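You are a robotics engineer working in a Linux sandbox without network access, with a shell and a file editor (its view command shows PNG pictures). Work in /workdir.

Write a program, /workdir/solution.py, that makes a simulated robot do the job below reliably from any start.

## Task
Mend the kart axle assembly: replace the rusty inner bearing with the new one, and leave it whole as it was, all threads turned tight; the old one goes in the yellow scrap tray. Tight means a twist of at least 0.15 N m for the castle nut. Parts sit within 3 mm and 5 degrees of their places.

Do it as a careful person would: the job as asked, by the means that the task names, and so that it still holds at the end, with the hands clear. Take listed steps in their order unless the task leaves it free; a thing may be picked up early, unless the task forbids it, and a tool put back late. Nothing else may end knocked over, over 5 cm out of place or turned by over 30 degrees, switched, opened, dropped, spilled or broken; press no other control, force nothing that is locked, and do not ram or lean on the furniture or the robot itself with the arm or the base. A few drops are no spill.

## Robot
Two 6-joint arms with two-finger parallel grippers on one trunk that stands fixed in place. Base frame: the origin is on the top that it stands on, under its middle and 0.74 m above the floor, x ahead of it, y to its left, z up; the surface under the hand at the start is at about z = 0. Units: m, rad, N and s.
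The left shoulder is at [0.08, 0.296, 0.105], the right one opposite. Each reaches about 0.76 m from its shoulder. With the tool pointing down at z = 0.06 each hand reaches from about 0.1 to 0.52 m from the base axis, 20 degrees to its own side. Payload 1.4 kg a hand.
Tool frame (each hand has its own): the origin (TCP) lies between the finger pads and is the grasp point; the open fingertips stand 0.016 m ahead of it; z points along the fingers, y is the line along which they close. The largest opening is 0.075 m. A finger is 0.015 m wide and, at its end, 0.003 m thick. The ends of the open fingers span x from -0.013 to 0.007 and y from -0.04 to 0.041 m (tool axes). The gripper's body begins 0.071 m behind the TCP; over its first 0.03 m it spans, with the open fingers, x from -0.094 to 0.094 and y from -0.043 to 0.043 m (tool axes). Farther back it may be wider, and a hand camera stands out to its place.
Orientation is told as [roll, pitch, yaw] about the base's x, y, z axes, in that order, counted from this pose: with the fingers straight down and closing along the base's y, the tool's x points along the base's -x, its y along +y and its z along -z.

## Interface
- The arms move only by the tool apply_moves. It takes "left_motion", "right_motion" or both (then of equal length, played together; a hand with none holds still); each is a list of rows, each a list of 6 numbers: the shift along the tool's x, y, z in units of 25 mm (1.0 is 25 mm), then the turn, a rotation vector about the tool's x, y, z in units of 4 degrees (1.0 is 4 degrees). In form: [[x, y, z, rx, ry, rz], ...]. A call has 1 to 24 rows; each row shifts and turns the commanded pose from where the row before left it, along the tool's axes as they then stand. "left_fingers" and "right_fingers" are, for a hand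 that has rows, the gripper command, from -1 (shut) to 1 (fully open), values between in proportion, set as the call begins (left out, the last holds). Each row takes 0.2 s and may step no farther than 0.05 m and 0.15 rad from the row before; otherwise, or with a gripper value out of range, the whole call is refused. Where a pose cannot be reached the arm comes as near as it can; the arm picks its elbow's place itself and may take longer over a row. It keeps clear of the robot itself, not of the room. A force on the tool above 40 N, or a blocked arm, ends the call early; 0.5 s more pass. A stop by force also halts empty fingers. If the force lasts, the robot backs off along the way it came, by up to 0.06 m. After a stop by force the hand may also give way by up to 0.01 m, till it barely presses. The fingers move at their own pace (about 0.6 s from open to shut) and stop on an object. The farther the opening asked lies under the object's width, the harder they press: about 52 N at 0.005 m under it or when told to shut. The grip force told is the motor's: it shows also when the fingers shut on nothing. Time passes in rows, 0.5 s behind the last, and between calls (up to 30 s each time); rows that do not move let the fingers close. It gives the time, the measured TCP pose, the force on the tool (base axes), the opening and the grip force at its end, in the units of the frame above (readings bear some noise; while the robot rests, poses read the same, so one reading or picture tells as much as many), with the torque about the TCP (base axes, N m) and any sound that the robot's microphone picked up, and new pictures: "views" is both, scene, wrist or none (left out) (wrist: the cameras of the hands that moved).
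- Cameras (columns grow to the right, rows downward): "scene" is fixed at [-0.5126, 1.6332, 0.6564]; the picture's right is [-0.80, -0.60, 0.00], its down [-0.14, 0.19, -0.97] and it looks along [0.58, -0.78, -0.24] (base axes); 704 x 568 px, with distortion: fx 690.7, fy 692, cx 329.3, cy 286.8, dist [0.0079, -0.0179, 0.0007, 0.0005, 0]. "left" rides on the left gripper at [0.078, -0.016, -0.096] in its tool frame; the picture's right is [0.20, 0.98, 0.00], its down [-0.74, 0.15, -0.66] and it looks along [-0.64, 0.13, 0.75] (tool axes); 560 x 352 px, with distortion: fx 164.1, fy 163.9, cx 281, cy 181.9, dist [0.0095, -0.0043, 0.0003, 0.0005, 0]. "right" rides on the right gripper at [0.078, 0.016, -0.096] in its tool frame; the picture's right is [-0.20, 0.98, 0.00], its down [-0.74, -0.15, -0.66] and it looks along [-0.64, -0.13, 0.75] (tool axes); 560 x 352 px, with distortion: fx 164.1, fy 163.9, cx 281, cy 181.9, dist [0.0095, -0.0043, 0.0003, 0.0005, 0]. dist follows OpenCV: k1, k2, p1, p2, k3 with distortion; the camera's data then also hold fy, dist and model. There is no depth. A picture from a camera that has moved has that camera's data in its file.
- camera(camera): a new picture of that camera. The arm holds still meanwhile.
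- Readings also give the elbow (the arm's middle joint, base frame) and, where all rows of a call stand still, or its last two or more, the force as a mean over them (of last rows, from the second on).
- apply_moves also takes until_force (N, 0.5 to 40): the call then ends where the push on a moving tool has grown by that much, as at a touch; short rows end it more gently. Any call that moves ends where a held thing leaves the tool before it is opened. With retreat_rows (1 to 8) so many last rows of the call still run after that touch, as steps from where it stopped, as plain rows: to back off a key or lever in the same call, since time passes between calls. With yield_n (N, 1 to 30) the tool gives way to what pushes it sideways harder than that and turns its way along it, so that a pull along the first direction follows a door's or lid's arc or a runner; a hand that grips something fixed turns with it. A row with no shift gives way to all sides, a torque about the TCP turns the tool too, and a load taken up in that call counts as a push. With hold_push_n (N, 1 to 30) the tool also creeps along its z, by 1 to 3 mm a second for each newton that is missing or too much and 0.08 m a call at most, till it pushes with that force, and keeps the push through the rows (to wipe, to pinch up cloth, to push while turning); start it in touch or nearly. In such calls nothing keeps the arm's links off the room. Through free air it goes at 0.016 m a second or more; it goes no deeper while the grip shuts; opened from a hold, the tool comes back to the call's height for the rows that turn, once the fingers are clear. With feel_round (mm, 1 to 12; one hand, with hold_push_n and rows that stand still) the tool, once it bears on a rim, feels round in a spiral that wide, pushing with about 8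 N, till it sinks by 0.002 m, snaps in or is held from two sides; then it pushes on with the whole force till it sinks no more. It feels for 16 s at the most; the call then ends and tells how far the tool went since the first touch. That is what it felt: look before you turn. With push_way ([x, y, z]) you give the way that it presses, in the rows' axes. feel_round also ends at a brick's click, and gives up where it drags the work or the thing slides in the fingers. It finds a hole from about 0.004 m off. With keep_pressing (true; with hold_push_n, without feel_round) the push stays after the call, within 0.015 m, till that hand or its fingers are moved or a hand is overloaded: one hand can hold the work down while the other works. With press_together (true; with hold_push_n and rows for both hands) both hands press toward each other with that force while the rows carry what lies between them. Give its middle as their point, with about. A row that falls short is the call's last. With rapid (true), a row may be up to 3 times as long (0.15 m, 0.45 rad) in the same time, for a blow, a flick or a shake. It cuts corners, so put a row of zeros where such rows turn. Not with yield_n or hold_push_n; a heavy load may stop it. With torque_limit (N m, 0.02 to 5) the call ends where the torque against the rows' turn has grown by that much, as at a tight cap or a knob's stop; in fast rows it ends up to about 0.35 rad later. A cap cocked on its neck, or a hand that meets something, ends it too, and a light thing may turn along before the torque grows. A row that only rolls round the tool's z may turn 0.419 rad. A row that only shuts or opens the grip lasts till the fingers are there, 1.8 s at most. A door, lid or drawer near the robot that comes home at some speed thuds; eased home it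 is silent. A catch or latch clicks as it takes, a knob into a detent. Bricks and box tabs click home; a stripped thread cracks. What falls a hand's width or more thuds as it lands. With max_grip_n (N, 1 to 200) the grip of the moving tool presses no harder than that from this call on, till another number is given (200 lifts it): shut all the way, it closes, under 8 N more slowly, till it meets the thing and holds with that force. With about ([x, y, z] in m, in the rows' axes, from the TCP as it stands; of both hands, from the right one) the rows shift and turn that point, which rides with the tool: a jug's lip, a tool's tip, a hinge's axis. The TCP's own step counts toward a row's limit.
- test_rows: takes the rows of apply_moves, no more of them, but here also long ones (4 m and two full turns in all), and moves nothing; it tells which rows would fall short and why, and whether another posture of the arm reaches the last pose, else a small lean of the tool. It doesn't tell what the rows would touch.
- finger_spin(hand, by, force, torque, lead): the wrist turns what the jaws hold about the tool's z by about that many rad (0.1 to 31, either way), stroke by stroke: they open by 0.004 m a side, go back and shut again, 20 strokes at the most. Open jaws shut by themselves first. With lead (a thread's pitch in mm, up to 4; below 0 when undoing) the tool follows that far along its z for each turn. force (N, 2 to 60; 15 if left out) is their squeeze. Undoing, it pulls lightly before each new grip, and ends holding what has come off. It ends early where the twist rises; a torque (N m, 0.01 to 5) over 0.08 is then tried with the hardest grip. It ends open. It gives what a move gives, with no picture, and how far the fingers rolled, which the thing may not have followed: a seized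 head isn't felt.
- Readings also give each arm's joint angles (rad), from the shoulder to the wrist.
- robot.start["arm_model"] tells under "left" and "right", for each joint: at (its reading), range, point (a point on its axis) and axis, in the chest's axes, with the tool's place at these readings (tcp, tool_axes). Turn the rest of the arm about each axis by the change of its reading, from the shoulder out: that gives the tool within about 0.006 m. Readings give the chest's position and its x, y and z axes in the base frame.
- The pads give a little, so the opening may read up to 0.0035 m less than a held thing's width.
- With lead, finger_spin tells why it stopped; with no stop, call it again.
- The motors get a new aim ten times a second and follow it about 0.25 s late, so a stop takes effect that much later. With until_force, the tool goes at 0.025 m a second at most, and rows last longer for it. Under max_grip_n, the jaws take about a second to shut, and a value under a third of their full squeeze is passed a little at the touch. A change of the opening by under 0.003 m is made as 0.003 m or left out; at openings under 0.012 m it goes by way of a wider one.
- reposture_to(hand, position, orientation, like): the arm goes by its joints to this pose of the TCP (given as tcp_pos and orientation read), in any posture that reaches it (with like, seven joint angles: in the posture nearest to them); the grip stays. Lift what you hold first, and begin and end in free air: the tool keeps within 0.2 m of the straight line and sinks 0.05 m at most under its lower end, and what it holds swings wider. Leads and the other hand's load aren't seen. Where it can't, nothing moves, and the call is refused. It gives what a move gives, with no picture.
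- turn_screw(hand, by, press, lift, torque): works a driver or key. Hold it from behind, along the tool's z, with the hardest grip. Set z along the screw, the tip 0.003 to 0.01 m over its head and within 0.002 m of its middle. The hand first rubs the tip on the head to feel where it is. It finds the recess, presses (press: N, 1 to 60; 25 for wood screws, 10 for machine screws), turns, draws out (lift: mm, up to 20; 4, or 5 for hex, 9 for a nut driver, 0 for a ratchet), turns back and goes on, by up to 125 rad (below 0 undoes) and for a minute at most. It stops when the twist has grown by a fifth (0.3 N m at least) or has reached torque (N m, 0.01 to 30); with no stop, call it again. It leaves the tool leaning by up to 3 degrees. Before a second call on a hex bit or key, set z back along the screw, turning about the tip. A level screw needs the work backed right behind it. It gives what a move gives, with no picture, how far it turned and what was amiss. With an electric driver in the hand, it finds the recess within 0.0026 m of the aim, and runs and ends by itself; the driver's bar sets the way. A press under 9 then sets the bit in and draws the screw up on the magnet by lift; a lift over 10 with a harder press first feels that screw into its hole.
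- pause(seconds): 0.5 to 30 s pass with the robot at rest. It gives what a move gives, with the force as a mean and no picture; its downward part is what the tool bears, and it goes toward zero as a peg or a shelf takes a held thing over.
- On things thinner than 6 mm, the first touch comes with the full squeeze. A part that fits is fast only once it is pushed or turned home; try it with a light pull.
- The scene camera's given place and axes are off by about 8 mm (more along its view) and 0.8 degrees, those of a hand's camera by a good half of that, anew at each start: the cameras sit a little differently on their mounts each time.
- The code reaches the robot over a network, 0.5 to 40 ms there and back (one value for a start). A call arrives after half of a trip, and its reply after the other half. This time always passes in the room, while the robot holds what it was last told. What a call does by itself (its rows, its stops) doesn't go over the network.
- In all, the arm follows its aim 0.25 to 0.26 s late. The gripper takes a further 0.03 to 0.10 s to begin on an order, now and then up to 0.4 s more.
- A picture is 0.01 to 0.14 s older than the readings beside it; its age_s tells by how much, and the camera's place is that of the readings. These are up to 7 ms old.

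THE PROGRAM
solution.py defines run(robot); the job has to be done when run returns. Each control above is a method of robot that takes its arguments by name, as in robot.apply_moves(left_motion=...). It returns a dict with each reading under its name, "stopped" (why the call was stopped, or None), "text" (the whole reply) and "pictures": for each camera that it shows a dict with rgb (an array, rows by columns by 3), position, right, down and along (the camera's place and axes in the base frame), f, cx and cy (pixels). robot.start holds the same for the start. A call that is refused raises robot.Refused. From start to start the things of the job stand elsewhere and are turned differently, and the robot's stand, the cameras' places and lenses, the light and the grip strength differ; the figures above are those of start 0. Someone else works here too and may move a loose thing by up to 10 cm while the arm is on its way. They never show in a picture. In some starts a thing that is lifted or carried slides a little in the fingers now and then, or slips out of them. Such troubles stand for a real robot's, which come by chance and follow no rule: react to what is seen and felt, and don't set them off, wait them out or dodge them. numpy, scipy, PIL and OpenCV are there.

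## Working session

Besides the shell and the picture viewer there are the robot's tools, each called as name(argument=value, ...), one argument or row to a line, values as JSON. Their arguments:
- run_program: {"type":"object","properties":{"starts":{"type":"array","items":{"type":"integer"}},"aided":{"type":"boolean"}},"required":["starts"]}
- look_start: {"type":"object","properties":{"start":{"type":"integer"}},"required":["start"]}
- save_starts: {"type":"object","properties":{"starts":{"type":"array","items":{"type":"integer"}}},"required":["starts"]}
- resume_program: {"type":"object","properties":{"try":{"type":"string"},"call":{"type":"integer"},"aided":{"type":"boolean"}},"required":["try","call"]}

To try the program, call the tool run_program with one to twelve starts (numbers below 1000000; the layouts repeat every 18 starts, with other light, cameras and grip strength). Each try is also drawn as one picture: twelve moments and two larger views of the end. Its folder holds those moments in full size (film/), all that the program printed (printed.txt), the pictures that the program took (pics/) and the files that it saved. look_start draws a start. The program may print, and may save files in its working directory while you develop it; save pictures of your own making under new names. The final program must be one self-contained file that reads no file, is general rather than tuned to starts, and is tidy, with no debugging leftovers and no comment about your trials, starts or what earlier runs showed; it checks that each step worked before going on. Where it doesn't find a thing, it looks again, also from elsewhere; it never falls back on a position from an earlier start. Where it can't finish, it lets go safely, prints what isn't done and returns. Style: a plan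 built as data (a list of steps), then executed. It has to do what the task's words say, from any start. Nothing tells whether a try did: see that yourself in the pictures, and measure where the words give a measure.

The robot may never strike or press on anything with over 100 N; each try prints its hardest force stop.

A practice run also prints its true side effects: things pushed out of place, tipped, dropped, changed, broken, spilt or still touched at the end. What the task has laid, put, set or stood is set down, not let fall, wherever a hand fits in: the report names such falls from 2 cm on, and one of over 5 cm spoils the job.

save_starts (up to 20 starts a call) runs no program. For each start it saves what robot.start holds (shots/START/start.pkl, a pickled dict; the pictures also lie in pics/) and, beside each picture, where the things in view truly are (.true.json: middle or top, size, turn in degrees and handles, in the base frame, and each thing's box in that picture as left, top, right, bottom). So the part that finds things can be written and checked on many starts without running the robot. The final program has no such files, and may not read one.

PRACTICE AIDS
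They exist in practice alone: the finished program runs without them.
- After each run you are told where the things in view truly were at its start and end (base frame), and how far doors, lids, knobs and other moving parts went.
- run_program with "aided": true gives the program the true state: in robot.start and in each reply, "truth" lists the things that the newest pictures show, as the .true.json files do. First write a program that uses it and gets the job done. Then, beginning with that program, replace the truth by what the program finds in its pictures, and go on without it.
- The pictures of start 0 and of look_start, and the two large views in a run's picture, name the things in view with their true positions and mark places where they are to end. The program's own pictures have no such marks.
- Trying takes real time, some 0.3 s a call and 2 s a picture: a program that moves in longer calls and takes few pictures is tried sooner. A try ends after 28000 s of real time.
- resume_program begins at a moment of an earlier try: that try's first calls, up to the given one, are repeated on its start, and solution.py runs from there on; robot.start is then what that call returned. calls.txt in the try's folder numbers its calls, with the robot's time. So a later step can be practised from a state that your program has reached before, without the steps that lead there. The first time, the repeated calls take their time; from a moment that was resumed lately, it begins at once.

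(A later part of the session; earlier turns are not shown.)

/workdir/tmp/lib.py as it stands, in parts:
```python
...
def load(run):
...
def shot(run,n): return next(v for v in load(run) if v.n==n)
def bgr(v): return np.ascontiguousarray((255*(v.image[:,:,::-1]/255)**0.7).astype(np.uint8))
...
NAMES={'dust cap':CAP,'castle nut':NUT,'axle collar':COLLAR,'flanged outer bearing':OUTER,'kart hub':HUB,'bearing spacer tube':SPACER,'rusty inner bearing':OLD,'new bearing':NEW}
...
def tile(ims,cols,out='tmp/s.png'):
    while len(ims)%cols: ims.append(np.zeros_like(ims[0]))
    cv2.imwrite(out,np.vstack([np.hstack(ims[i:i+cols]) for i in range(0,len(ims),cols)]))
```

```bash
cd /workdir && sh() { awk -v a=$2 -v b=$3 '$1+0>=a && $1+0<=b {p=1} $1+0>b {p=0} p' runs/$1/trace.txt | sed 's/  */ /g; s/\[ /[/g' | cut -c1-${4:-230}; }; sh 019_start16 32 32; sh 019_start16 300 302; sh 019_start16 324 327;  sh 019_start16 337 337 400; echo; sh 019_start12 347 352; sh 019_start12 366 366 400; cat > tmp/h5.py <<'EOF'
exec(open('tmp/lib.py').read())
tile([bgr(shot('019_start12',n)) for n in (351,353)],2)
EOF
python3 tmp/h5.py
```

```text
32 r picture
# stand share 0.94
# = calibrate -> list7
# tray view 20 1.04 arr[130.4 213.6 0. ]
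# tray view 22 0.9 arr[132.3 208.4 0. ]
# tray view 24 0.37 arr[86.5 263.6 0. ]
# tray view 26 1.24 arr[110.3 220.4 0. ]
# tray view 28 0.0 None
# tray view 30 0.9 arr[135.4 211. 0. ]
# tray view 32 0.84 arr[134.1 208.4 0. ]
# find new bearing view 20 hint None -> None 
# find new bearing view 22 hint None -> None 
# find new bearing view 24 hint None -> [-129.7 -26.7 0. ] 0.95
# ===== find_supplies
# = is_allowed P[-126.8 -29.8 78.2][133.3 28.6] P[-126.8 -29.8 18.2][133.3 28.6] -> False
# = is_allowed P[-133.4 -28.9 78.2][30.1 28.6] P[-133.4 -28.9 18.2][30.1 28.6] -> False
# = is_allowed P[-126.1 -28.8 78.2][150.4 28.6] P[-126.1 -28.8 18.2][150.4 28.6] -> False
# = is_allowed P[-125.1 -29.4 77.9][150.4 34.4] P[-125.1 -29.4 17.9][150.4 34.4] -> False
# = is_allowed P[-133.9 -27.7 78.2][12.9 28.6] P[-133.9 -27.7 18.2][12.9 28.6] -> False
# = is_allowed P[-134.9 -27.9 77.9][12.9 34.4] P[-134.9 -27.9 17.9][12.9 34.4] -> False
# = is_allowed P[-134. -26.4 78.2][-4.3 28.6] P[-134. -26.4 18.2][-4.3 28.6] -> False
# = is_allowed P[-135.1 -26.3 77.9][-4.3 34.4] P[-135.1 -26.3 17.9][-4.3 34.4] -> False
# = choose_grip new bearing [-129.7 -26.7 0. ] rusty bearing spacer hub outer bearing collar castle nut dust cap -> (left,-1.8215,0.5)
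# = is_allowed P[132.9 207.6 83.7][53.6 28.6] P[132.9 207.6 23.7][53.6 28.6] -> True
# = choose_grip rusty bearing [135.4 211. 4. ] rusty bearing spacer hub outer bearing collar castle nut dust cap tray -> (right,0.9349,0.5)
# ===== set_aside dust cap
# > take_off dust cap
300 r picture
# ===== mount new bearing
# > pick_up new bearing
# = is_allowed P[-126.8 -29.8 78.2][133.1 28.6] P[-126.8 -29.8 18.2][133.1 28.6] -> False
# = is_allowed P[-133.4 -28.9 78.2][30. 28.6] P[-133.4 -28.9 18.2][30. 28.6] -> False
# = is_allowed P[-126.1 -28.8 78.2][150.3 28.6] P[-126.1 -28.8 18.2][150.3 28.6] -> False
# = is_allowed P[-125.1 -29.4 77.9][150.3 34.4] P[-125.1 -29.4 17.9][150.3 34.4] -> False
# = is_allowed P[-133.9 -27.7 78.2][12.8 28.6] P[-133.9 -27.7 18.2][12.8 28.6] -> False
# = is_allowed P[-135. -27.9 77.9][12.8 34.4] P[-135. -27.9 17.9][12.8 34.4] -> False
# = is_allowed P[-134. -26.4 78.2][-4.4 28.6] P[-134. -26.4 18.2][-4.4 28.6] -> False
# = is_allowed P[-135.1 -26.3 77.9][-4.4 34.4] P[-135.1 -26.3 17.9][-4.4 34.4] -> False
# = choose_grip new bearing [-129.7 -26.7 0. ] -> (left,-1.8215,0.5)
# >> rest 
301 r 435.6 at [-5.9 -25.2 228.2] [46.1 14.4] lag [0.3 1.1 -0.4] [-0. -0.1 0.1] F [0.0, -0.4, -0.5] Tz 0.02 w 74.7 rows 19 
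302 r 440.1 at [47.5 -176.1 329.8] [0.2 51.2] lag [-0.4 1.1 -0.6] [-0.1 0.3 0.3] F [1.2, 2.3, 1.9] Tz -0.02 w 74.7 rows 18 
324 l picture
# stand share 1.0
# = calibrate -> list7
# = choose_grip new bearing [-129.7 -26.7 0. ] -> (right,2.3238,0.5)
# >> rest 
325 l 473.8 at [-9.9 261.8 219.5] [-46.5 14.4] lag [0.5 -2.7 -0.5] [0. -0.1 -0.4] F [0.4, -2.6, 2.0] Tz 0.03 w 75.0 rows 16 
326 l 478.2 at [42.2 415.2 329.7] [-0.1 51.6] lag [-1.9 -0.9 -0.8] [-0. 0. -0.1] F [-0.2, -0.6, 3.2] Tz 0.0 w 75.0 rows 18 
327 r 482.9 at [-3.6 -26.9 222.3] [45.4 15.3] lag [1.6 0.4 1.8] [0.7 -0.7 -0.1] F [1.7, -0.2, 3.2] Tz 0.0 w 74.7 rows 18 
# = is_allowed P[-126.8 -29.8 78.2][133.1 28.6] P[-126.8 -29.8 18.2][133.1 28.6] -> False
# = is_allowed P[-133.4 -28.9 78.2][30. 28.6] P[-133.4 -28.9 18.2][30. 28.6] -> False
# = is_allowed P[-126.1 -28.8 78.2][150.3 28.6] P[-126.1 -28.8 18.2][150.3 28.6] -> False
# = is_allowed P[-125.1 -29.4 77.9][150.3 34.4] P[-125.1 -29.4 17.9][150.3 34.4] -> False
# = is_allowed P[-133.9 -27.7 78.2][12.8 28.6] P[-133.9 -27.7 18.2][12.8 28.6] -> False
# = is_allowed P[-135. -27.9 77.9][12.8 34.4] P[-135. -27.9 17.9][12.8 34.4] -> False
# = is_allowed P[-134. -26.4 78.2][-4.4 28.6] P[-134. -26.4 18.2][-4.4 28.6] -> False
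# = is_allowed P[-135.1 -26.3 77.9][-4.4 34.4] P[-135.1 -26.3 17.9][-4.4 34.4] -> False
# = choose_grip new bearing [-129.7 -26.7 0. ] -> (left,-1.8117,0.5)
# >> rest 
337 l 515.5 at [-8.2 265.6 233.1] [-45.4 14.8] lag [-0.6 0.7 -27.6] [0. 0.1 0.1] F [-0.7, 1.5, -2.5] Tz -0.01 w 75.0 rows 3 left hand out of reach, approached as far as the arm can: row 2 (row 2: joint 4 at its end (1 is at the shoulder); short by 0.012 m and 0.0 rad)
# > pick_up new bearing
# = choose_grip new bearing [-129.7 -26.7 0. ] -> (right,2.3238,0.5)
# >> rest 

347 l picture
# ===== mount new bearing
# > pick_up new bearing
# = is_allowed P[130.9 98.9 78.2][-30.6 28.6] P[130.9 98.9 18.2][-30.6 28.6] -> True
# = choose_grip new bearing [134.5 96.7 0. ] -> (left,-0.5335,0.5)
348 l 471.0 at [129. 100.3 71. ] [-30.5 28.4] lag [-1.8 1.5 -0.7] [0. 0.3 0.1] F [-3.5, 1.9, -3.0] Tz 0.06 w 55.9 rows 9 
349 l picture
# find new bearing view 349 hint [134.5 96.7 0. ] -> [161. 37.3 0. ] 0.77
# = is_allowed P[158.2 34.1 78.2][49.8 28.6] P[158.2 34.1 18.2][49.8 28.6] -> True
# = choose_grip new bearing [161. 37.3 0. ] -> (left,0.8691,0.5)
350 l 475.0 at [159.6 34.1 73.4] [49.7 28.3] lag [1.4 0.1 3.7] [-0.6 -0.2 -0.1] F [0.1, 0.2, 1.2] Tz 0.0 w 55.9 rows 15 
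351 l picture
# find new bearing view 351 hint [161. 37.3 0. ] -> None 
# >> locate new bearing
352 l 479.1 at [144.3 48.9 160.3] [-36.2 8.7] lag [0.5 1.2 0.2] [0.2 -0.2 0.2] F [-2.9, 2.5, -2.2] Tz 0.03 w 75.1 rows 16 
366 l 506.2 at [142.4 49. 189.9] [-36.1 9.1] lag [-1.2 0.3 -11.8] [-0.2 -0.4 0. ] F [-3.8, 2.8, -3.1] Tz -0.02 w 75.1 rows 3 left hand out of reach, approached as far as the arm can: row 3 (row 3: joint 4 at its end (1 is at the shoulder); short by 0.015 m and 0.0 rad)
# > pick_up new bearing
# = is_allowed P[156.5 32.3 78.2][49.4 28.6] P[156.5 32.3 18.2][49.4 28.6] -> True
# = choose_grip new bearing [159.2 35.5 0. ] -> (left,0.8628,0.5)
```

View /workdir/tmp/s.png

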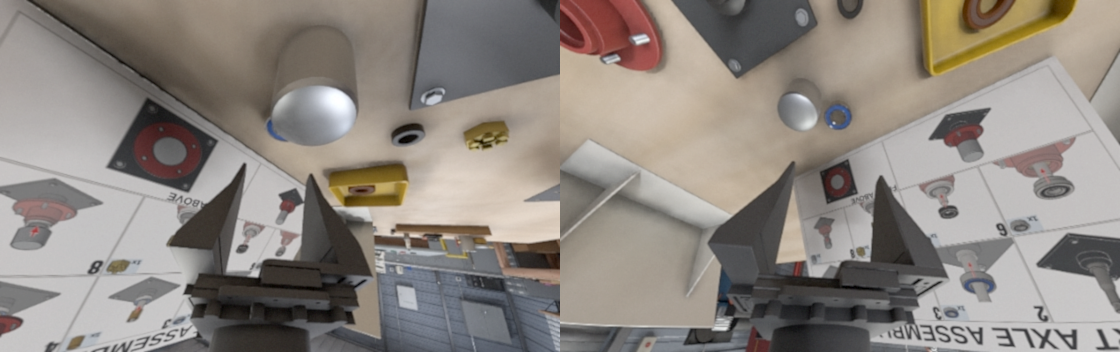

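```bash
cd /workdir && cat > tmp/moved.py <<'EOF'
import glob,os,sys; exec(open('tmp/lib.py').read())
runs=sorted((os.path.basename(p) for pat in sys.argv[1:] for p in glob.glob(f'runs/{pat}*')),key=lambda r:int(r.split('start')[1]))
for run in runs:
    last={}; out=[]
    for s in pickle.load(open(f'runs/{run}/shots.pkl','rb'))['shots']:
        for t in s['truth'] or []:
            if 'centre' not in t: continue
            c=np.array(t['centre']); n=t['name']
            if n not in NAMES and n in last and np.abs(c-last[n]).max()>0.0015: out.append(f"#{s['n']} {n} {np.round((c-last[n])*1000)}")
            if n in NAMES and t['tilt']>5: out.append(f"#{s['n']} {n} tilt {t['tilt']}")
            last[n]=c
    print(run,*out[:6])
EOF
python3 tmp/moved.py 019; cat tmp/plan.py
```

```text
019_start0
019_start3
019_start5
019_start7
019_start8
019_start9
019_start10
019_start12
019_start13 #326 yellow scrap tray [1. 2. 0.]
019_start15
019_start16
019_start17
import pickle,time,sys
exec(open('dev/clean.py').read())
np.set_printoptions(suppress=True,linewidth=220)
L=pickle.load(open('tmp/layouts.pkl','rb'))
class R:
    def test_rows(s,**k): return {'text':'every row is in reach'}
def setup(s):
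    r=R(); r.start=pickle.load(open(f'shots/{s}/start.pkl','rb')); T=L[s]
    H=at((T.get('kart hub') or T['dust cap'])['centre'],0); j=Job(r)
    for h in j.hands: h.forget(-H)
    j.hands.sort(key=lambda h: np.linalg.norm(h.foot())); j.hand=j.hands[0]
    b=j.bench; b.bare[:]=1; b.tray=np.array([[.105+x,.22+y,0] for x,y in((-.055,-.065),(.055,-.065),(.055,.065),(-.055,.065))])
    b.put(NEW,at(T['new bearing']['centre'],0)-H if 'new bearing' in T else np.array([0.1,0.1,0]))
    return j,H
if __name__=='__main__':
  ims=[]
  for s in range(18):
    j,H=setup(s); b=j.bench; h=j.hand; t0=time.time(); out=[]
    for part, point, ignored in ((NEW, b.lying[NEW], ()), (OLD, j.tray_spot(), ("tray",))):
        try:
            g,yaw,lean=j.choose_grip(part, point, *b.mounted, *ignored); out.append(f'{part.name[:3]}:{g.side[0]} t{yaw-g.radial(point):.2f} l{lean:.1f} r{np.linalg.norm(point-g.foot()):.2f}')
            j.reserved=np.vstack([j.reserved,hand_points(grasp(point,point[2],yaw,lean),part.gap)])
        except Mishap as e: out.append(str(e))
    l=next(j.leans(h,NUT),None); sw=l and j.nut_swing(h,l)
    out.append(f'nut l{l} {sw and np.round(np.degrees(np.array(sw)-h.radial(ORIGIN)))}')
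    im=np.full((300,300,3),255,np.uint8); P=lambda p:(int(150-p[1]*400),int(150-p[0]*400))
    for p in j.reserved: cv2.circle(im,P(p),1,(200,200,255),-1)
    for part in (CAP,NUT,COLLAR,OUTER,HUB,SPACER):
        lean=next(j.leans(h,part)); pose=grasp(ORIGIN,part.seat+part.hold,0,lean)
        h.load=Load(part,pose.inverse()(UP*part.seat),lean); b.remove(part)
        try: spot,yaw=j.free_spot(); b.put(part,spot); out.append(f'{yaw-h.radial(spot):.1f}/{np.linalg.norm(spot):.2f}')
        except Mishap as e: out.append('NONE')
        h.load=None
    for d in b.drums()+j.robot_drums(): cv2.circle(im,P(d),int(d[2]*400),(0,0,0),1)
    for p,x in b.lying.items(): cv2.putText(im,p.name[:3],P(x),0,0.35,(255,0,0))
    cv2.putText(im,str(s),(5,15),0,0.5,(0,0,255)); cv2.rectangle(im,(0,0),(299,299),(0,0,0)); ims.append(im)
    print(s,h.side[0],round(np.linalg.norm(h.foot()),3),*out,f'{time.time()-t0:.1f}s',sep=' | ')
  cv2.imwrite('tmp/s.png',np.vstack([np.hstack(ims[i:i+6]) for i in (0,6,12)]))
```

```bash
cd /workdir && ls && ls dev tmp && cat dev/build.sh && wc -l dev/*.py && cat dev/p1.py
```

```text
__pycache__
dev
pics
runs
shots
solution.py
start0
tmp
dev:
base.py
build.sh
clean.py
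dbg.py
e1.py
e10.py
e11.py
e12.py
e2.py
e3.py
e4.py
e5.py
e6.py
e7.py
e8.py
e9.py
fit.py
kit.py
p1.py
p2.py
p2b.py
p2c.py
p3.py
p3_old.py
p4.py
prep.py
x1.py

tmp:
004_start1.pkl
004_start6.pkl
b1.py
bare.py
c1.py
c2.py
cal1.py
cal2.py
cal3.py
cal4.py
crop.py
d1.py
d2.py
drift.py
fing.py
fric.py
h1.py
h2.py
h3.py
h4.py
h5.py
layouts.pkl
lf.png
lf.py
lib.py
m.py
moved.py
ov.py
ov0.png
ov1.png
plan.py
r2.py
reach.py
s.png
sheet.py
summ.py
z.png
z.py
#!/bin/bash
# build.sh [final | STOP_AT]
cd /workdir
cat dev/p1.py dev/p2.py dev/p2b.py dev/p2c.py dev/p3.py dev/p4.py > dev/clean.py
if [ "$1" = final ]; then cp dev/clean.py solution.py; else (cat dev/clean.py; echo; echo "STOP_AT='$1'"; cat dev/dbg.py) > solution.py; fi
python3 -m py_compile solution.py && wc -l dev/clean.py
   106 dev/base.py
  1522 dev/clean.py
   105 dev/dbg.py
    17 dev/e1.py
    10 dev/e10.py
    26 dev/e11.py
    35 dev/e12.py
    24 dev/e2.py
    11 dev/e3.py
    31 dev/e4.py
    37 dev/e5.py
    53 dev/e6.py
    32 dev/e7.py
    14 dev/e8.py
    47 dev/e9.py
    34 dev/fit.py
    42 dev/kit.py
   276 dev/p1.py
   200 dev/p2.py
    85 dev/p2b.py
    56 dev/p2c.py
   242 dev/p3.py
   124 dev/p3_old.py
   663 dev/p4.py
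    13 dev/prep.py
    29 dev/x1.py
  3834 total
import math
from dataclasses import dataclass
from functools import cached_property
from itertools import product

import cv2
import numpy as np
from scipy.ndimage import gaussian_filter1d, maximum_filter1d
from scipy.spatial.transform import Rotation

ORIGIN = np.zeros(3)
UP = np.array([0.0, 0.0, 1.0])
FLAT = np.eye(3)[:2]
DOWN = np.diag([-1.0, 1.0, -1.0])
JOINTS = [0, 1, 3, 4, 5, 6]
OPEN = 0.075
TIP = 0.016


class Mishap(Exception):
    """A step went wrong."""


# ---------------------------------------------------------------- geometry

def spin(vector):
    return cv2.Rodrigues(np.asarray(vector, float))[0]


def turn_of(matrix):
    return Rotation.from_matrix(matrix).as_rotvec()


def heading(yaw):
    return np.array([math.cos(yaw), math.sin(yaw), 0.0])


def bearing(vector):
    return math.atan2(vector[1], vector[0])


def circle(radius, z, count):
    angles = np.arange(count) * 2 * math.pi / count
    return np.c_[radius * np.cos(angles), radius * np.sin(angles), np.full(count, z)]


def at(xy, z):
    return np.array([xy[0], xy[1], z])


def unit(vectors):
    return vectors / (np.linalg.norm(vectors, axis=-1, keepdims=True) + 1e-12)


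def aim(yaw, lean=0.0):
    """Tool axes with level jaws and the fingers leaning from straight down toward the heading yaw."""
    return spin([0, 0, yaw]) @ spin([0, -lean, 0]) @ DOWN


def attitude(pose):
    """The yaw and the lean of a tool's pose."""
    yaw = math.atan2(-pose.R[0, 1], pose.R[1, 1])
    return yaw, math.atan2(pose.R[:, 2] @ heading(yaw), -pose.R[2, 2])


def overlap(points, drums, margin):
    """How far points have to rise to clear upright drums (x, y, radius, bottom, top)."""
    drums = np.array(drums)
    near = np.linalg.norm(points[:, None, :2] - drums[:, :2], axis=2) < drums[:, 2] + margin
    return max(0.0, np.max(near * (drums[:, 4] + margin - points[:, 2:])))


class Pose:
    """A rigid transform."""

    def __init__(self, p=(0, 0, 0), R=None):
        self.p = np.array(p, float)
        self.R = np.eye(3) if R is None else R

    def __mul__(self, other):
        return Pose(self.p + self.R @ other.p, self.R @ other.R)

    def __call__(self, points):
        return self.p + np.asarray(points) @ self.R.T

    def inverse(self):
        return Pose(-self.R.T @ self.p, self.R.T)

    def shifted(self, step):
        return Pose(self.p + step, self.R)

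    def nudged(self, x):
        return Pose(self.p + x[:3], spin(x[3:6]) @ self.R)

    def minus(self, other):
        return np.r_[self.p - other.p, turn_of(self.R @ other.R.T)]


class Chain:
    """Kinematics of one arm, as its motors read it."""

    def __init__(self, start, side):
        model, chest = start["arm_model"][side], np.array(start["chest position"])
        self.rest = np.array(model["at"])[JOINTS]
        self.limits = np.array(model["range"])[JOINTS]
        self.points = np.array(model["point"])[JOINTS] + chest
        self.axes = unit(np.array(model["axis"])[JOINTS])
        self.tool = Pose(model["tcp"] + chest, Rotation.from_matrix(np.transpose(model["tool_axes"])).as_matrix())

    def forward(self, q):
        """The tool's pose, and a point and the direction of each joint's axis."""
        frame, points, axes = Pose(), [], []
        for point, axis, angle in zip(self.points, self.axes, q - self.rest):
            points.append(frame(point))
            axes.append(frame.R @ axis)
            R = spin(axis * angle)
            frame = frame * Pose(point - R @ point, R)
        return frame * self.tool, np.array(points), np.array(axes)

    def solve(self, pose):
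        """Joint angles for a pose, and the room left to the nearest limit (below 0: out of reach)."""
        flat = pose.p - self.points[0]
        q = np.array([math.atan2(flat[1], flat[0]) * self.axes[0, 2], 0.3, 1.6, 1.1, 1.57, 0.0])
        for _ in range(40):
            tool, points, axes = self.forward(q)
            error = pose.minus(tool) * [1, 1, 1, 0.3, 0.3, 0.3]
            if np.abs(error).max() < 2e-5:
                room = np.minimum(q - self.limits[:, 0], self.limits[:, 1] - q)
                return q, min(room.min(), q[2] - 0.45)
            jac = np.vstack([np.cross(axes, tool.p - points).T, 0.3 * axes.T])
            step = np.linalg.solve(jac.T @ jac + 1e-5 * np.eye(6), jac.T @ error)
            q = q + step * min(1.0, 0.5 / np.abs(step).max())
        return q, -1.0


# ---------------------------------------------------------------- pictures

# Ranges of the three tones of View.tones.
COLOURS = {"grey": [(-0.25, -0.06), (0.07, 0.28), (-0.7, 2)], "black": [(-0.22, 0.02), (-0.04, 0.25), (-4, -0.35)],
           "red": [(0.22, 2), (-0.06, 0.4), (-4, 0.3)], "blue": [(-2, -0.15), (0.28, 3), (-4, 1)],
           "brass": [(-0.1, 0.36), (-3, -0.25), (-4, 1)], "rust": [(0.08, 1), (-0.7, -0.02), (-4, -0.5)],
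           "yellow": [(-0.1, 0.3), (-3, -0.42), (-4, 1)], "wood": [(-0.06, 0.09), (-0.14, 0.07), (-1.0, 0.6)]}


class View:
    """A picture with its lens and the pose of its camera."""

    def __init__(self, picture):
        self.image = np.asarray(picture["rgb"], np.float32)
        axes = np.transpose([picture["right"], picture["down"], picture["along"]])
        self.given = Pose(picture["position"], Rotation.from_matrix(axes).as_matrix())
        self.pose = self.given
        self.K = np.array([[picture["f"], 0, picture["cx"]], [0, picture.get("fy", picture["f"]), picture["cy"]], [0, 0, 1.0]])
        self.dist = np.array(picture.get("dist", np.zeros(5)), float)
        self.blocked = np.zeros(self.image.shape[:2], np.uint8)
        self.known_slopes = {}

    @cached_property
    def tones(self):
        """Per pixel the logarithms of red over green, blue over green and green, each less that of the table."""
        red, green, blue = np.moveaxis(np.log(cv2.GaussianBlur(self.image, (0, 0), 0.6) + 8), -1, 0)
        tones = np.dstack([red - green, blue - green, green])
        wood = (red - blue > 0.1) & (red - blue < 0.7) & (np.abs(red + blue - 2 * green) < 0.2) & (green > np.median(green) - 0.3)
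        return tones - np.median(tones[wood | ~wood.any()], axis=0)

    def coloured(self, colour):
        """The mask of one of the COLOURS."""
        low, high = np.transpose(COLOURS[colour])
        return (((self.tones > low) & (self.tones < high)).all(2) & (self.blocked == 0)).astype(np.float32)

    def slopes(self, weights):
        """Products of the tones' slopes (uu, uv, vv), summed with these weights."""
        if weights not in self.known_slopes:
            du, dv = np.gradient(self.tones * np.float32(weights), axis=(1, 0))
            self.known_slopes[weights] = np.dstack([(du * du).sum(2), (du * dv).sum(2), (dv * dv).sum(2)])
        return self.known_slopes[weights]

    def project(self, points, pose=None):
        pose = pose or self.pose
        local = (np.asarray(points) - pose.p) @ pose.R
        x, y = np.moveaxis(local[..., :2] / np.maximum(local[..., 2:], 1e-3), -1, 0)
        k1, k2, p1, p2, k3 = self.dist
        r2 = np.minimum(x * x + y * y, 5.0)
        gain = 1 + r2 * (k1 + r2 * (k2 + r2 * k3))
        u = x * gain + 2 * p1 * x * y + p2 * (r2 + 2 * x * x)
        v = y * gain + p1 * (r2 + 2 * y * y) + 2 * p2 * x * y
        return np.stack([u * self.K[0, 0] + self.K[0, 2], v * self.K[1, 1] + self.K[1, 2]], -1)

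    def rays(self, pixels):
        flat = cv2.undistortPoints(np.asarray(pixels, float).reshape(-1, 1, 2), self.K, self.dist).reshape(-1, 2)
        return unit(np.c_[flat, np.ones(len(flat))] @ self.pose.R.T)

    def on_level(self, pixels, z):
        rays = self.rays(pixels)
        return self.pose.p + rays * ((z - self.pose.p[2]) / np.minimum(rays[:, 2], -1e-3))[:, None]

    def sample(self, image, pixels):
        grid = np.asarray(pixels, np.float32)
        return cv2.remap(image, grid[..., 0], grid[..., 1], cv2.INTER_LINEAR, borderMode=cv2.BORDER_REPLICATE)

    def shows(self, pixels):
        """Which pixels lie in the picture and are not covered by the hand or its load."""
        size = np.array(self.image.shape[1::-1])
        u, v = np.moveaxis(np.clip(np.round(pixels), 0, size - 1).astype(int), -1, 0)
        return ((pixels > 3) & (pixels < size - 4)).all(-1) & (self.blocked[v, u] == 0)

    def block(self, points, pose=None, margin=3):
        """Marks the outline of a convex body as covered."""
        hull = cv2.convexHull(np.clip(self.project(points, pose), -2000, 2000).round().astype(np.int32))
        cv2.fillConvexPoly(self.blocked, hull, 1)
        cv2.polylines(self.blocked, [hull], True, 1, 2 * margin)

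    def normals(self, points, tangents, pose=None):
        pixels = self.project(points, pose)
        along = unit(self.project(points + tangents * 1e-4, pose) - pixels)
        return pixels, along[..., ::-1] * [1, -1]

    def edges(self, points, tangents, colours, reach, pose=None):
        """Seeks each model point's edge along its normal; colours weigh the change (all zero: any change)."""
        pixels, normals = self.normals(points, tangents, pose)
        steps = np.arange(-reach - 3, reach + 3.01, 0.5)
        line = pixels[:, None] + normals[:, None] * steps[:, None]
        along = normals[:, None, ::-1] * [1, -1]
        profile = sum(self.sample(self.image, line + k * along) for k in (-1, 0, 1)) / 3
        slope = 2 * gaussian_filter1d(profile, 1.4, axis=1, order=1)
        colours = np.broadcast_to(colours, (len(points), 3))
        change = np.where(colours.any(1)[:, None], (slope * colours[:, None]).sum(2), np.linalg.norm(slope, axis=2) / 1.7)
        peak = (change[:, 6:-6] * np.exp(-0.5 * (steps[6:-6] / reach) ** 2)).argmax(1) + 6
        row = np.arange(len(points))
        for _ in range(2):
            peak += (change[row, peak + 1] > change[row, peak]).astype(int) - (change[row, peak - 1] > change[row, peak])
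        before, top, after = change[row, peak - 1], change[row, peak], change[row, peak + 1]
        offset = steps[peak] + 0.25 * (before - after) / np.minimum(before - 2 * top + after, -1e-6)
        strength = top * ((top >= before) & (top >= after) & self.shows(pixels))
        return pixels + normals * np.clip(offset, -reach - 2, reach + 2)[:, None], normals, strength

    def best_shift(self, points, tangents, colours, reach, pose=None, blur=2.0):
        """The shift of the whole outline, in pixels, that lays it best on the picture's edges."""
        pixels, normals = self.normals(points, tangents, pose)
        smooth = cv2.GaussianBlur(self.image, (0, 0), blur)
        slopes = [np.pad(g * (self.blocked == 0)[..., None], ((2 * reach,) * 2, (2 * reach,) * 2, (0, 0)))
                  for g in np.gradient(smooth, axis=(1, 0))]
        score = np.zeros((2 * reach + 1,) * 2)
        for (u, v), normal, colour in zip(pixels.round().astype(int) + reach, normals, np.broadcast_to(colours, (len(points), 3))):
            du, dv = (s[max(v, 0):v + 2 * reach + 1, max(u, 0):u + 2 * reach + 1] for s in slopes)
            if min(u, v) >= 0 and du.shape[:2] == score.shape:
                score += np.clip((du * normal[0] + dv * normal[1]) @ colour, -5, 6)
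        return np.array(np.unravel_index(score.argmax(), score.shape))[::-1] - reach


def hidden(eye, points, drums, pad=0.002):
    """Which points lie behind one of the drums."""
    result = np.zeros(len(points), bool)
    sight = eye - points
    rise = np.where(np.abs(sight[:, 2]) < 1e-9, 1e-9, sight[:, 2])
    for x, y, radius, bottom, top in drums:
        a, b = (bottom - pad - points[:, 2]) / rise, (top + pad - points[:, 2]) / rise
        first, last = np.maximum(np.minimum(a, b), 0), np.minimum(np.maximum(a, b), 1)
        offset = points[:, :2] - [x, y]
        nearest = -(offset * sight[:, :2]).sum(1) / ((sight[:, :2] ** 2).sum(1) + 1e-12)
        nearest = np.clip(nearest, first, np.maximum(first, last))
        result |= (last > first) & (np.linalg.norm(offset + sight[:, :2] * nearest[:, None], axis=1) < radius + pad)
    return result


def settle(misfit, x, spread, width, rounds=4):
    """Robust least squares of pixel misfits, with a prior on x about zero (spread: its covariance)."""
    prior = np.linalg.inv(spread)
    for _ in range(rounds):
        residual = misfit(x)
        jac = np.transpose([(misfit(x + 1e-5 * step) - residual) / 1e-5 for step in np.eye(len(x))]).reshape(-1, len(x))
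        weight = 1 / (1 + (residual / width) ** 2) / max(width, 0.5) ** 2
        information, pull = jac.T @ (jac * weight[:, None]), -jac.T @ (weight * residual)
        goal = information @ x + pull
        x = np.linalg.solve(information + prior, goal)
    return x, information, goal
```

```bash
cd /workdir && cat dev/p2.py dev/p2b.py
```

```text
# ---------------------------------------------------------------- known shapes

PLATE_HALF, PLATE_BOTTOM, PLATE_TOP = 0.0614, 0.0027, 0.0073
FLANGE_RADIUS, FLANGE_BOTTOM, FLANGE_TOP = 0.05, 0.0466, 0.0497
TO_WOOD, FROM_RED, TO_LIGHT, ANY = (1, 0, -0.5), (-1, 1.25, 0), (0.34, 0.33, 0.33), (0, 0, 0)

# A finger's corners in tool axes, y counted outward from its pad.
FINGER = np.array([[-0.0599, 0.0032, -0.045], [-0.0066, 0, 0.0144], [0.0065, 0, 0.016], [0.0065, 0.0026, 0.016],
                   [0.0065, 0.0074, -0.0107], [0.0065, 0.0206, -0.042], [0.0065, 0.003, -0.062], [0.0065, 0.026, -0.062],
                   [-0.06, 0.024, -0.062]])
FINGER_EDGES = [(0, 1, 14), (1, 2, 2), (2, 3, 1), (3, 4, 8), (4, 5, 10)]
PALM = np.mgrid[-0.07:0.011:2j, -0.075:0.075:2j, -0.1:-0.054:2j].reshape(3, -1).T
RAIL = np.mgrid[-0.06:0.011:5j, -0.055:0.055:7j, -0.07:-0.058:2j].reshape(3, -1).T
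BODY = np.mgrid[-0.094:0.094:11j, -0.043:0.043:6j, -0.1:-0.071:2j].reshape(3, -1).T
CAMERA = np.mgrid[0.06:0.1:3j, -0.04:0.04:5j, -0.13:-0.085:3j].reshape(3, -1).T


def finger(sign, width):
    return (FINGER + [0, width / 2, 0]) * [1, sign, 1]


def grasp(point, tips, yaw, lean):
    """The tool's pose with its pads over a point and the fingertips at a height."""
    rise = TIP * math.cos(lean) + 0.0065 * math.sin(lean)
    return Pose(at(point, tips + rise) - heading(yaw) * (0.013 * math.sin(lean) - 0.002), aim(yaw, lean))


def hand_points(pose, width):
    """Points all over the gripper."""
    edges = [np.linspace(*finger(sign, width)[[a, b]], 7) for sign in (-1, 1) for a, b in ((0, 1), (2, 6), (3, 5), (5, 7), (7, 8))]
    return pose(np.vstack(edges + [RAIL, BODY, CAMERA]))


def finger_outline(width, eye):
    points, tangents = [], []
    for sign in (-1, 1):
        corners = finger(sign, width)
        inner_face_seen = sign * eye[1] < width / 2 - 0.005
        for a, b, count in FINGER_EDGES[0 if inner_face_seen else 2:]:
            points += [corners[a] + (corners[b] - corners[a]) * u for u in np.linspace(0, 1, count + 2)[1:-1]]
            tangents += [sign * unit(corners[b] - corners[a])] * count
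    return np.array(points), np.array(tangents)


def stand_outline(eye, turn, drums, with_flange):
    """The visible outline of the base plate and, while the hub is on, of its flange."""
    points, tangents = [], []
    for side in range(4):
        out, along = heading(turn + side * math.pi / 2), heading(turn + (side + 1) * math.pi / 2)
        z = PLATE_BOTTOM if eye @ out > PLATE_HALF else PLATE_TOP
        points += [(out + along * u) * PLATE_HALF + UP * z for u in np.linspace(-0.92, 0.92, 24)]
        tangents += [-along] * 24
    colours = [TO_WOOD] * len(points)
    seen = ~hidden(eye, np.array(points), drums, 0.004)
    if with_flange:
        ring = [heading(a) for a in np.linspace(0, 2 * math.pi, 60, endpoint=False)]
        rim = [out * FLANGE_RADIUS + UP * (FLANGE_BOTTOM if eye @ out > FLANGE_RADIUS else FLANGE_TOP) for out in ring]
        seen = np.r_[seen, ~hidden(eye, np.array(rim), [d for d in drums if d[2] < 0.04])]
        points, tangents, colours = points + rim, tangents + [np.cross(out, UP) for out in ring], colours + [FROM_RED] * 60
    return np.array(points)[seen], np.array(tangents)[seen], np.array(colours)[seen]


# ---------------------------------------------------------------- calibration

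class Calibration:
    """Where an arm truly is in the frame of the axle's base plate, learnt from its camera's pictures.

    The unknowns are joint offsets, the camera's seat, the arm's foot, the tool's seat, sag, and the play of the first joint.
    """

    OFFSET, SEAT, FOOT, TOOL, SAG, PLAY = slice(0, 6), slice(6, 12), slice(12, 18), slice(18, 21), slice(21, 24), 24
    SPREAD = np.r_[[0.04] * 6, [0.006] * 3, [0.007] * 3, 0.025, 0.025, 0.012, 0.008, 0.008, 0.05, [0.0015] * 3, [0.02, 0.03, 0.02], 0.0005]
    MEAN = np.r_[np.zeros(21), 0.006, 0.018, 0.0, -0.0021]
    LOOSE = np.radians([0.08, 0.05, 0.05, 0.06, 0.08, 0.1])

    def __init__(self, chain, origin):
        self.chain, self.origin = chain, Pose(origin)
        self.x = self.MEAN.copy()
        self.covariance = np.diag(self.SPREAD ** 2)
        self.seat_fit = np.zeros((6, 6)), np.zeros(6)
        self.sightings = []

    def frames(self, q, play, x=None, slack=0.0):
        """The map from the read tool pose to the true one, and the joints' true axes."""
        x = self.x if x is None else x
        read, points, _ = self.chain.forward(q)
        lever = (read.p - 0.1 * read.R[:, 2] - points[1:4])[:, :2] @ unit((points[3] - points[0])[:2])
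        angles = q + x[self.OFFSET] + slack
        angles[1:4] += x[self.SAG] * (lever - [0.25, 0.25, 0.0]) / 0.25
        angles[0] += x[self.PLAY] * play
        true, points, axes = self.chain.forward(angles)
        foot = self.origin * Pose(self.chain.points[0] + x[self.FOOT][:3], spin(x[self.FOOT][3:])) * Pose(-self.chain.points[0])
        return foot * true * Pose(x[self.TOOL]) * read.inverse(), foot(points), axes @ foot.R.T

    def seat(self, given, x=None):
        """The camera's true pose in tool axes."""
        return given.nudged((self.x if x is None else x)[self.SEAT])

    def camera(self, shot, x=None):
        """The camera's pose for a picture and how it moves with each joint."""
        mapping, points, axes = self.frames(shot["q"], shot["play"], x)
        pose = mapping * shot["tool"] * self.seat(shot["seat"], x)
        return pose, np.vstack([np.cross(axes, pose.p - points).T, axes.T])

    def linearised(self, shot):
        pose, by_joint = self.camera(shot)
        by_x = np.transpose([self.camera(shot, self.x + 1e-5 * step)[0].minus(pose) / 1e-5 for step in np.eye(len(self.x))])
        return pose, by_x, by_joint

    def expect(self, shot):
        pose, by_x, by_joint = self.linearised(shot)
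        return pose, by_x @ self.covariance @ by_x.T + (by_joint * self.LOOSE ** 2) @ by_joint.T

    def learn(self, shot=None):
        """Takes in a measured camera pose; returns the joint slack that this picture alone calls for."""
        if shot:
            self.sightings.append(shot)
        slack = np.zeros(6)
        early = len(self.sightings) <= 8
        for _ in range(2 if early else 1):
            information = np.diag(self.SPREAD ** -2.0)
            goal = information @ self.MEAN
            information[self.SEAT, self.SEAT] += self.seat_fit[0]
            goal[self.SEAT] += self.seat_fit[1]
            for seen in self.sightings:
                if early or "terms" not in seen:
                    pose, by_x, by_joint = self.linearised(seen)
                    loose = (by_joint * self.LOOSE ** 2) @ by_joint.T
                    damp = np.linalg.inv(np.eye(6) + seen["information"] @ loose)
                    pull = damp @ (seen["goal"] - seen["information"] @ (pose.minus(seen["about"]) - by_x @ self.x))
                    seen["terms"] = by_x, by_joint, damp @ seen["information"], pull
                by_x, _, weight, pull = seen["terms"]
                information += by_x.T @ weight @ by_x
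                goal += by_x.T @ pull
            self.covariance = np.linalg.inv(information)
            self.x = self.covariance @ goal
        if shot:
            by_x, by_joint, weight, pull = shot["terms"]
            slack = self.LOOSE ** 2 * (by_joint.T @ (pull - weight @ by_x @ self.x))
        return slack


def without_last(information, goal, spread):
    """Drops the last unknown, the blur's widening of edges, from a fit."""
    share = information[:-1, -1] / (information[-1, -1] + spread ** -2)
    return information[:-1, :-1] - np.outer(share, information[-1, :-1]), goal[:-1] - share * goal[-1]


def fit_seat(shots):
    """Fits the camera's seat to the fingers' outline in pictures (view, given seat, opening)."""
    view, given, width = shots[0]
    spread = np.diag(np.r_[Calibration.SPREAD[Calibration.SEAT], 0.2] ** 2)
    best = None
    for depth in (-0.01, 0.0, 0.01):
        pose = given.shifted(given.R[:, 2] * depth)
        shift = view.best_shift(*finger_outline(width, pose.p), np.array(TO_LIGHT), 24, pose)
        x = np.r_[pose.p - given.p - given.R[:, :2] @ shift * 0.115 / view.K[0, 0], np.zeros(4)]
        for reach in (6, 4, 3, 2, 2):
            found = []
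            for picture, seat, opening in shots:
                points, tangents = finger_outline(opening, seat.p + x[:3])
                pixels, normals, strength = picture.edges(points, tangents, TO_LIGHT, reach, seat.nudged(x))
                found.append((picture, seat, points[strength > 4], pixels[strength > 4], normals[strength > 4], len(points)))

            def misfit(x):
                return np.concatenate([((v.project(p, s.nudged(x)) - m) * n).sum(1) + 0.25 + x[6] for v, s, p, m, n, _ in found])

            x, information, goal = settle(misfit, x, spread, 0.2 * reach)
        share = (np.abs(misfit(x)) < 0.6).sum() / sum(f[-1] for f in found)
        if best is None or share > best[0]:
            best = share, without_last(information, goal, 0.2)
    return best


def fit_stand(view, expected, spread, outline):
    """Fits the camera's pose to the base plate; gives the share of the outline that was found, and the fit."""
    x = np.zeros(7)
    jac = np.transpose([(view.project(UP * 0.02, expected.nudged(1e-5 * s)) - view.project(UP * 0.02, expected)) / 1e-5 for s in np.eye(6)])
    doubt = math.sqrt(np.trace(jac @ spread @ jac.T))
    if doubt > 2 and len(outline(expected.p)[0]):
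        shift = view.best_shift(*outline(expected.p), int(min(50, 6 + 3 * doubt)), expected)
        x[:6] = spread @ jac.T @ np.linalg.solve(jac @ spread @ jac.T, shift)
    prior = np.diag(np.r_[np.full(3, 0.0005), np.full(3, 0.001), 0.15] ** 2)
    prior[:6, :6] += spread
    for reach in (8, 5, 3, 2, 2) if doubt > 2 else (4, 2, 2):
        pose = expected.nudged(x)
        points, tangents, colours = outline(pose.p)
        count = view.shows(view.project(points, pose)).sum() if len(points) else 0
        if count < 20:
            return 0.0, None
        pixels, normals, strength = view.edges(points, tangents, colours, reach, pose)
        points, pixels, normals = (a[strength > 3.5] for a in (points, pixels, normals))

        def misfit(x):
            return ((view.project(points, expected.nudged(x)) - pixels) * normals).sum(1) + 0.25 + x[6]

        x, information, goal = settle(misfit, x, prior, 0.18 * reach)
    return (np.abs(misfit(x)) < 0.6).sum() / count, without_last(information, goal, 0.15)


# ---------------------------------------------------------------- the parts

@dataclass(eq=False)
class Part:
    """A round part. Lengths are in m, heights count from its bottom."""

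    name: str
    steps: list     # (radius, bottom, top) of each step of its outside
    rings: list     # radii of further circles on its top
    colour: str
    patch: tuple    # (radius, height) of a circle that shows this colour
    seat: float     # height of its bottom on the axle
    hold: float     # height of the fingertips that hold it
    width: float    # what the opening reads then
    gap: float      # opening with which the fingers come and go
    lean: float = 0.3
    weights: tuple = (1, 1, 0.8)    # of the tones whose edges outline it

    @property
    def radius(self):
        return max(step[0] for step in self.steps)

    @property
    def height(self):
        return self.steps[-1][2]

    def drums(self, p):
        return [(p[0], p[1], radius, p[2] + bottom, p[2] + top) for radius, bottom, top in self.steps]

    def outline(self, eye):
        """Points and tangents of the edges that show from an eye in the part's own frame."""
        points, tangents = [], []
        for radius, z in [(s[0], z) for s in self.steps for z in s[1:]] + [(r, self.height) for r in self.rings]:
            out = circle(1.0, 0.0, int(12 + 1000 * radius))
            points.append(out * radius + UP * z)
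            tangents.append(np.cross(UP, out))
        for radius, bottom, top in self.steps:
            for sign in (-1, 1):
                angle = bearing(eye) + sign * math.acos(min(1.0, radius / math.hypot(*eye[:2])))
                z = np.arange(bottom + 0.002, top - 0.001, 0.004)
                points.append(heading(angle) * radius + z[:, None] * UP)
                tangents.append(np.tile(UP, (len(z), 1)))
        points, tangents = np.vstack(points), np.vstack(tangents)
        seen = ~hidden(eye, points, self.drums((0, 0, 0)), -0.0004)
        return points[seen], tangents[seen]


CAP = Part("dust cap", [(0.0253, 0, 0.047)], [], "grey", (0.014, 0.049), 0.085, 0.018, 0.0503, OPEN, weights=(2, 2, 0.8))
NUT = Part("castle nut", [(0.0127, 0, 0.0138)], [], "brass", (0.008, 0.008), 0.111, 0.002, 0.023, 0.04, weights=(1, 2, 0.2))
COLLAR = Part("collar", [(0.0127, 0, 0.009)], [0.008], "black", (0.0103, 0.009), 0.101, 0.001, 0.024, 0.034)
OUTER = Part("outer bearing", [(0.0162, 0, 0.008), (0.02, 0.008, 0.016)], [0.016, 0.0107, 0.0076], "black", (0.0133, 0.016), 0.085, 0.009, 0.038, 0.054)
HUB = Part("hub", [(0.05, 0.0086, 0.0117), (0.026, 0.0117, 0.047), (0.023, 0.047, 0.055)], [0.017], "red", (0.045, 0.012), 0.038, 0.034, 0.0506, 0.062)
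SPACER = Part("spacer", [(0.0126, 0, 0.0365)], [0.0102], "brass", (0.006, 0.018), 0.048, 0.021, 0.0239, 0.04)
OLD = Part("rusty bearing", [(0.021, 0, 0.012)], [0.019, 0.0127, 0.0102], "rust", (0.019, 0.007), 0.036, 0.0025, 0.04, 0.056, 0.5)
NEW = Part("new bearing", [(0.021, 0, 0.012)], [0.0188, 0.0124], "blue", (0.0156, 0.012), 0.036, 0.001, 0.04, 0.056, 0.5)


def agreement(view, part, pose, shifts, softness, covers=()):
    """How well the picture's edges agree with a part's outline at a pose, for each of several shifts (1 at best)."""
    points, tangents = part.outline(pose.inverse()(view.pose.p))
    points, tangents = pose(points), tangents @ pose.R.T
    pixels, normals = view.normals(points, tangents)
    keep = view.shows(pixels) & ~hidden(view.pose.p, points, covers, 0.001)
    if keep.sum() < max(12, 0.3 * len(keep)):
        return np.zeros(len(shifts))
    xx, xy, yy = np.moveaxis(view.sample(view.slopes(part.weights), view.project(points[keep] + shifts[:, None])), -1, 0)
    u, v = normals[keep].T
    across = xx * u * u + 2 * xy * u * v + yy * v * v
    return ((2 * across - xx - yy) / np.sqrt((xx + yy + 1e-6) * (xx + yy + softness ** 2))).mean(1)


def lattice(reach, step, *axes):
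    """Shifts on a grid along some axes."""
    line = np.arange(-round(reach / step), round(reach / step) + 1) * step
    return np.stack(np.meshgrid(*[line] * len(axes)), -1).reshape(-1, len(axes)) @ np.array(axes, float)


def fit_part(view, part, pose, reach, axes, covers=()):
    """Shifts a part along some axes to where the picture shows it; gives its pose and the agreement there."""
    for span, step, softness in ((reach, 0.001, 0.04), (0.0015, 0.00025, 0.15)):
        shifts = lattice(span, step, *axes)
        pose = pose.shifted(shifts[agreement(view, part, pose, shifts, softness, covers).argmax()])
    return pose, agreement(view, part, pose, np.zeros((1, 3)), 0.04, covers)[0]
```

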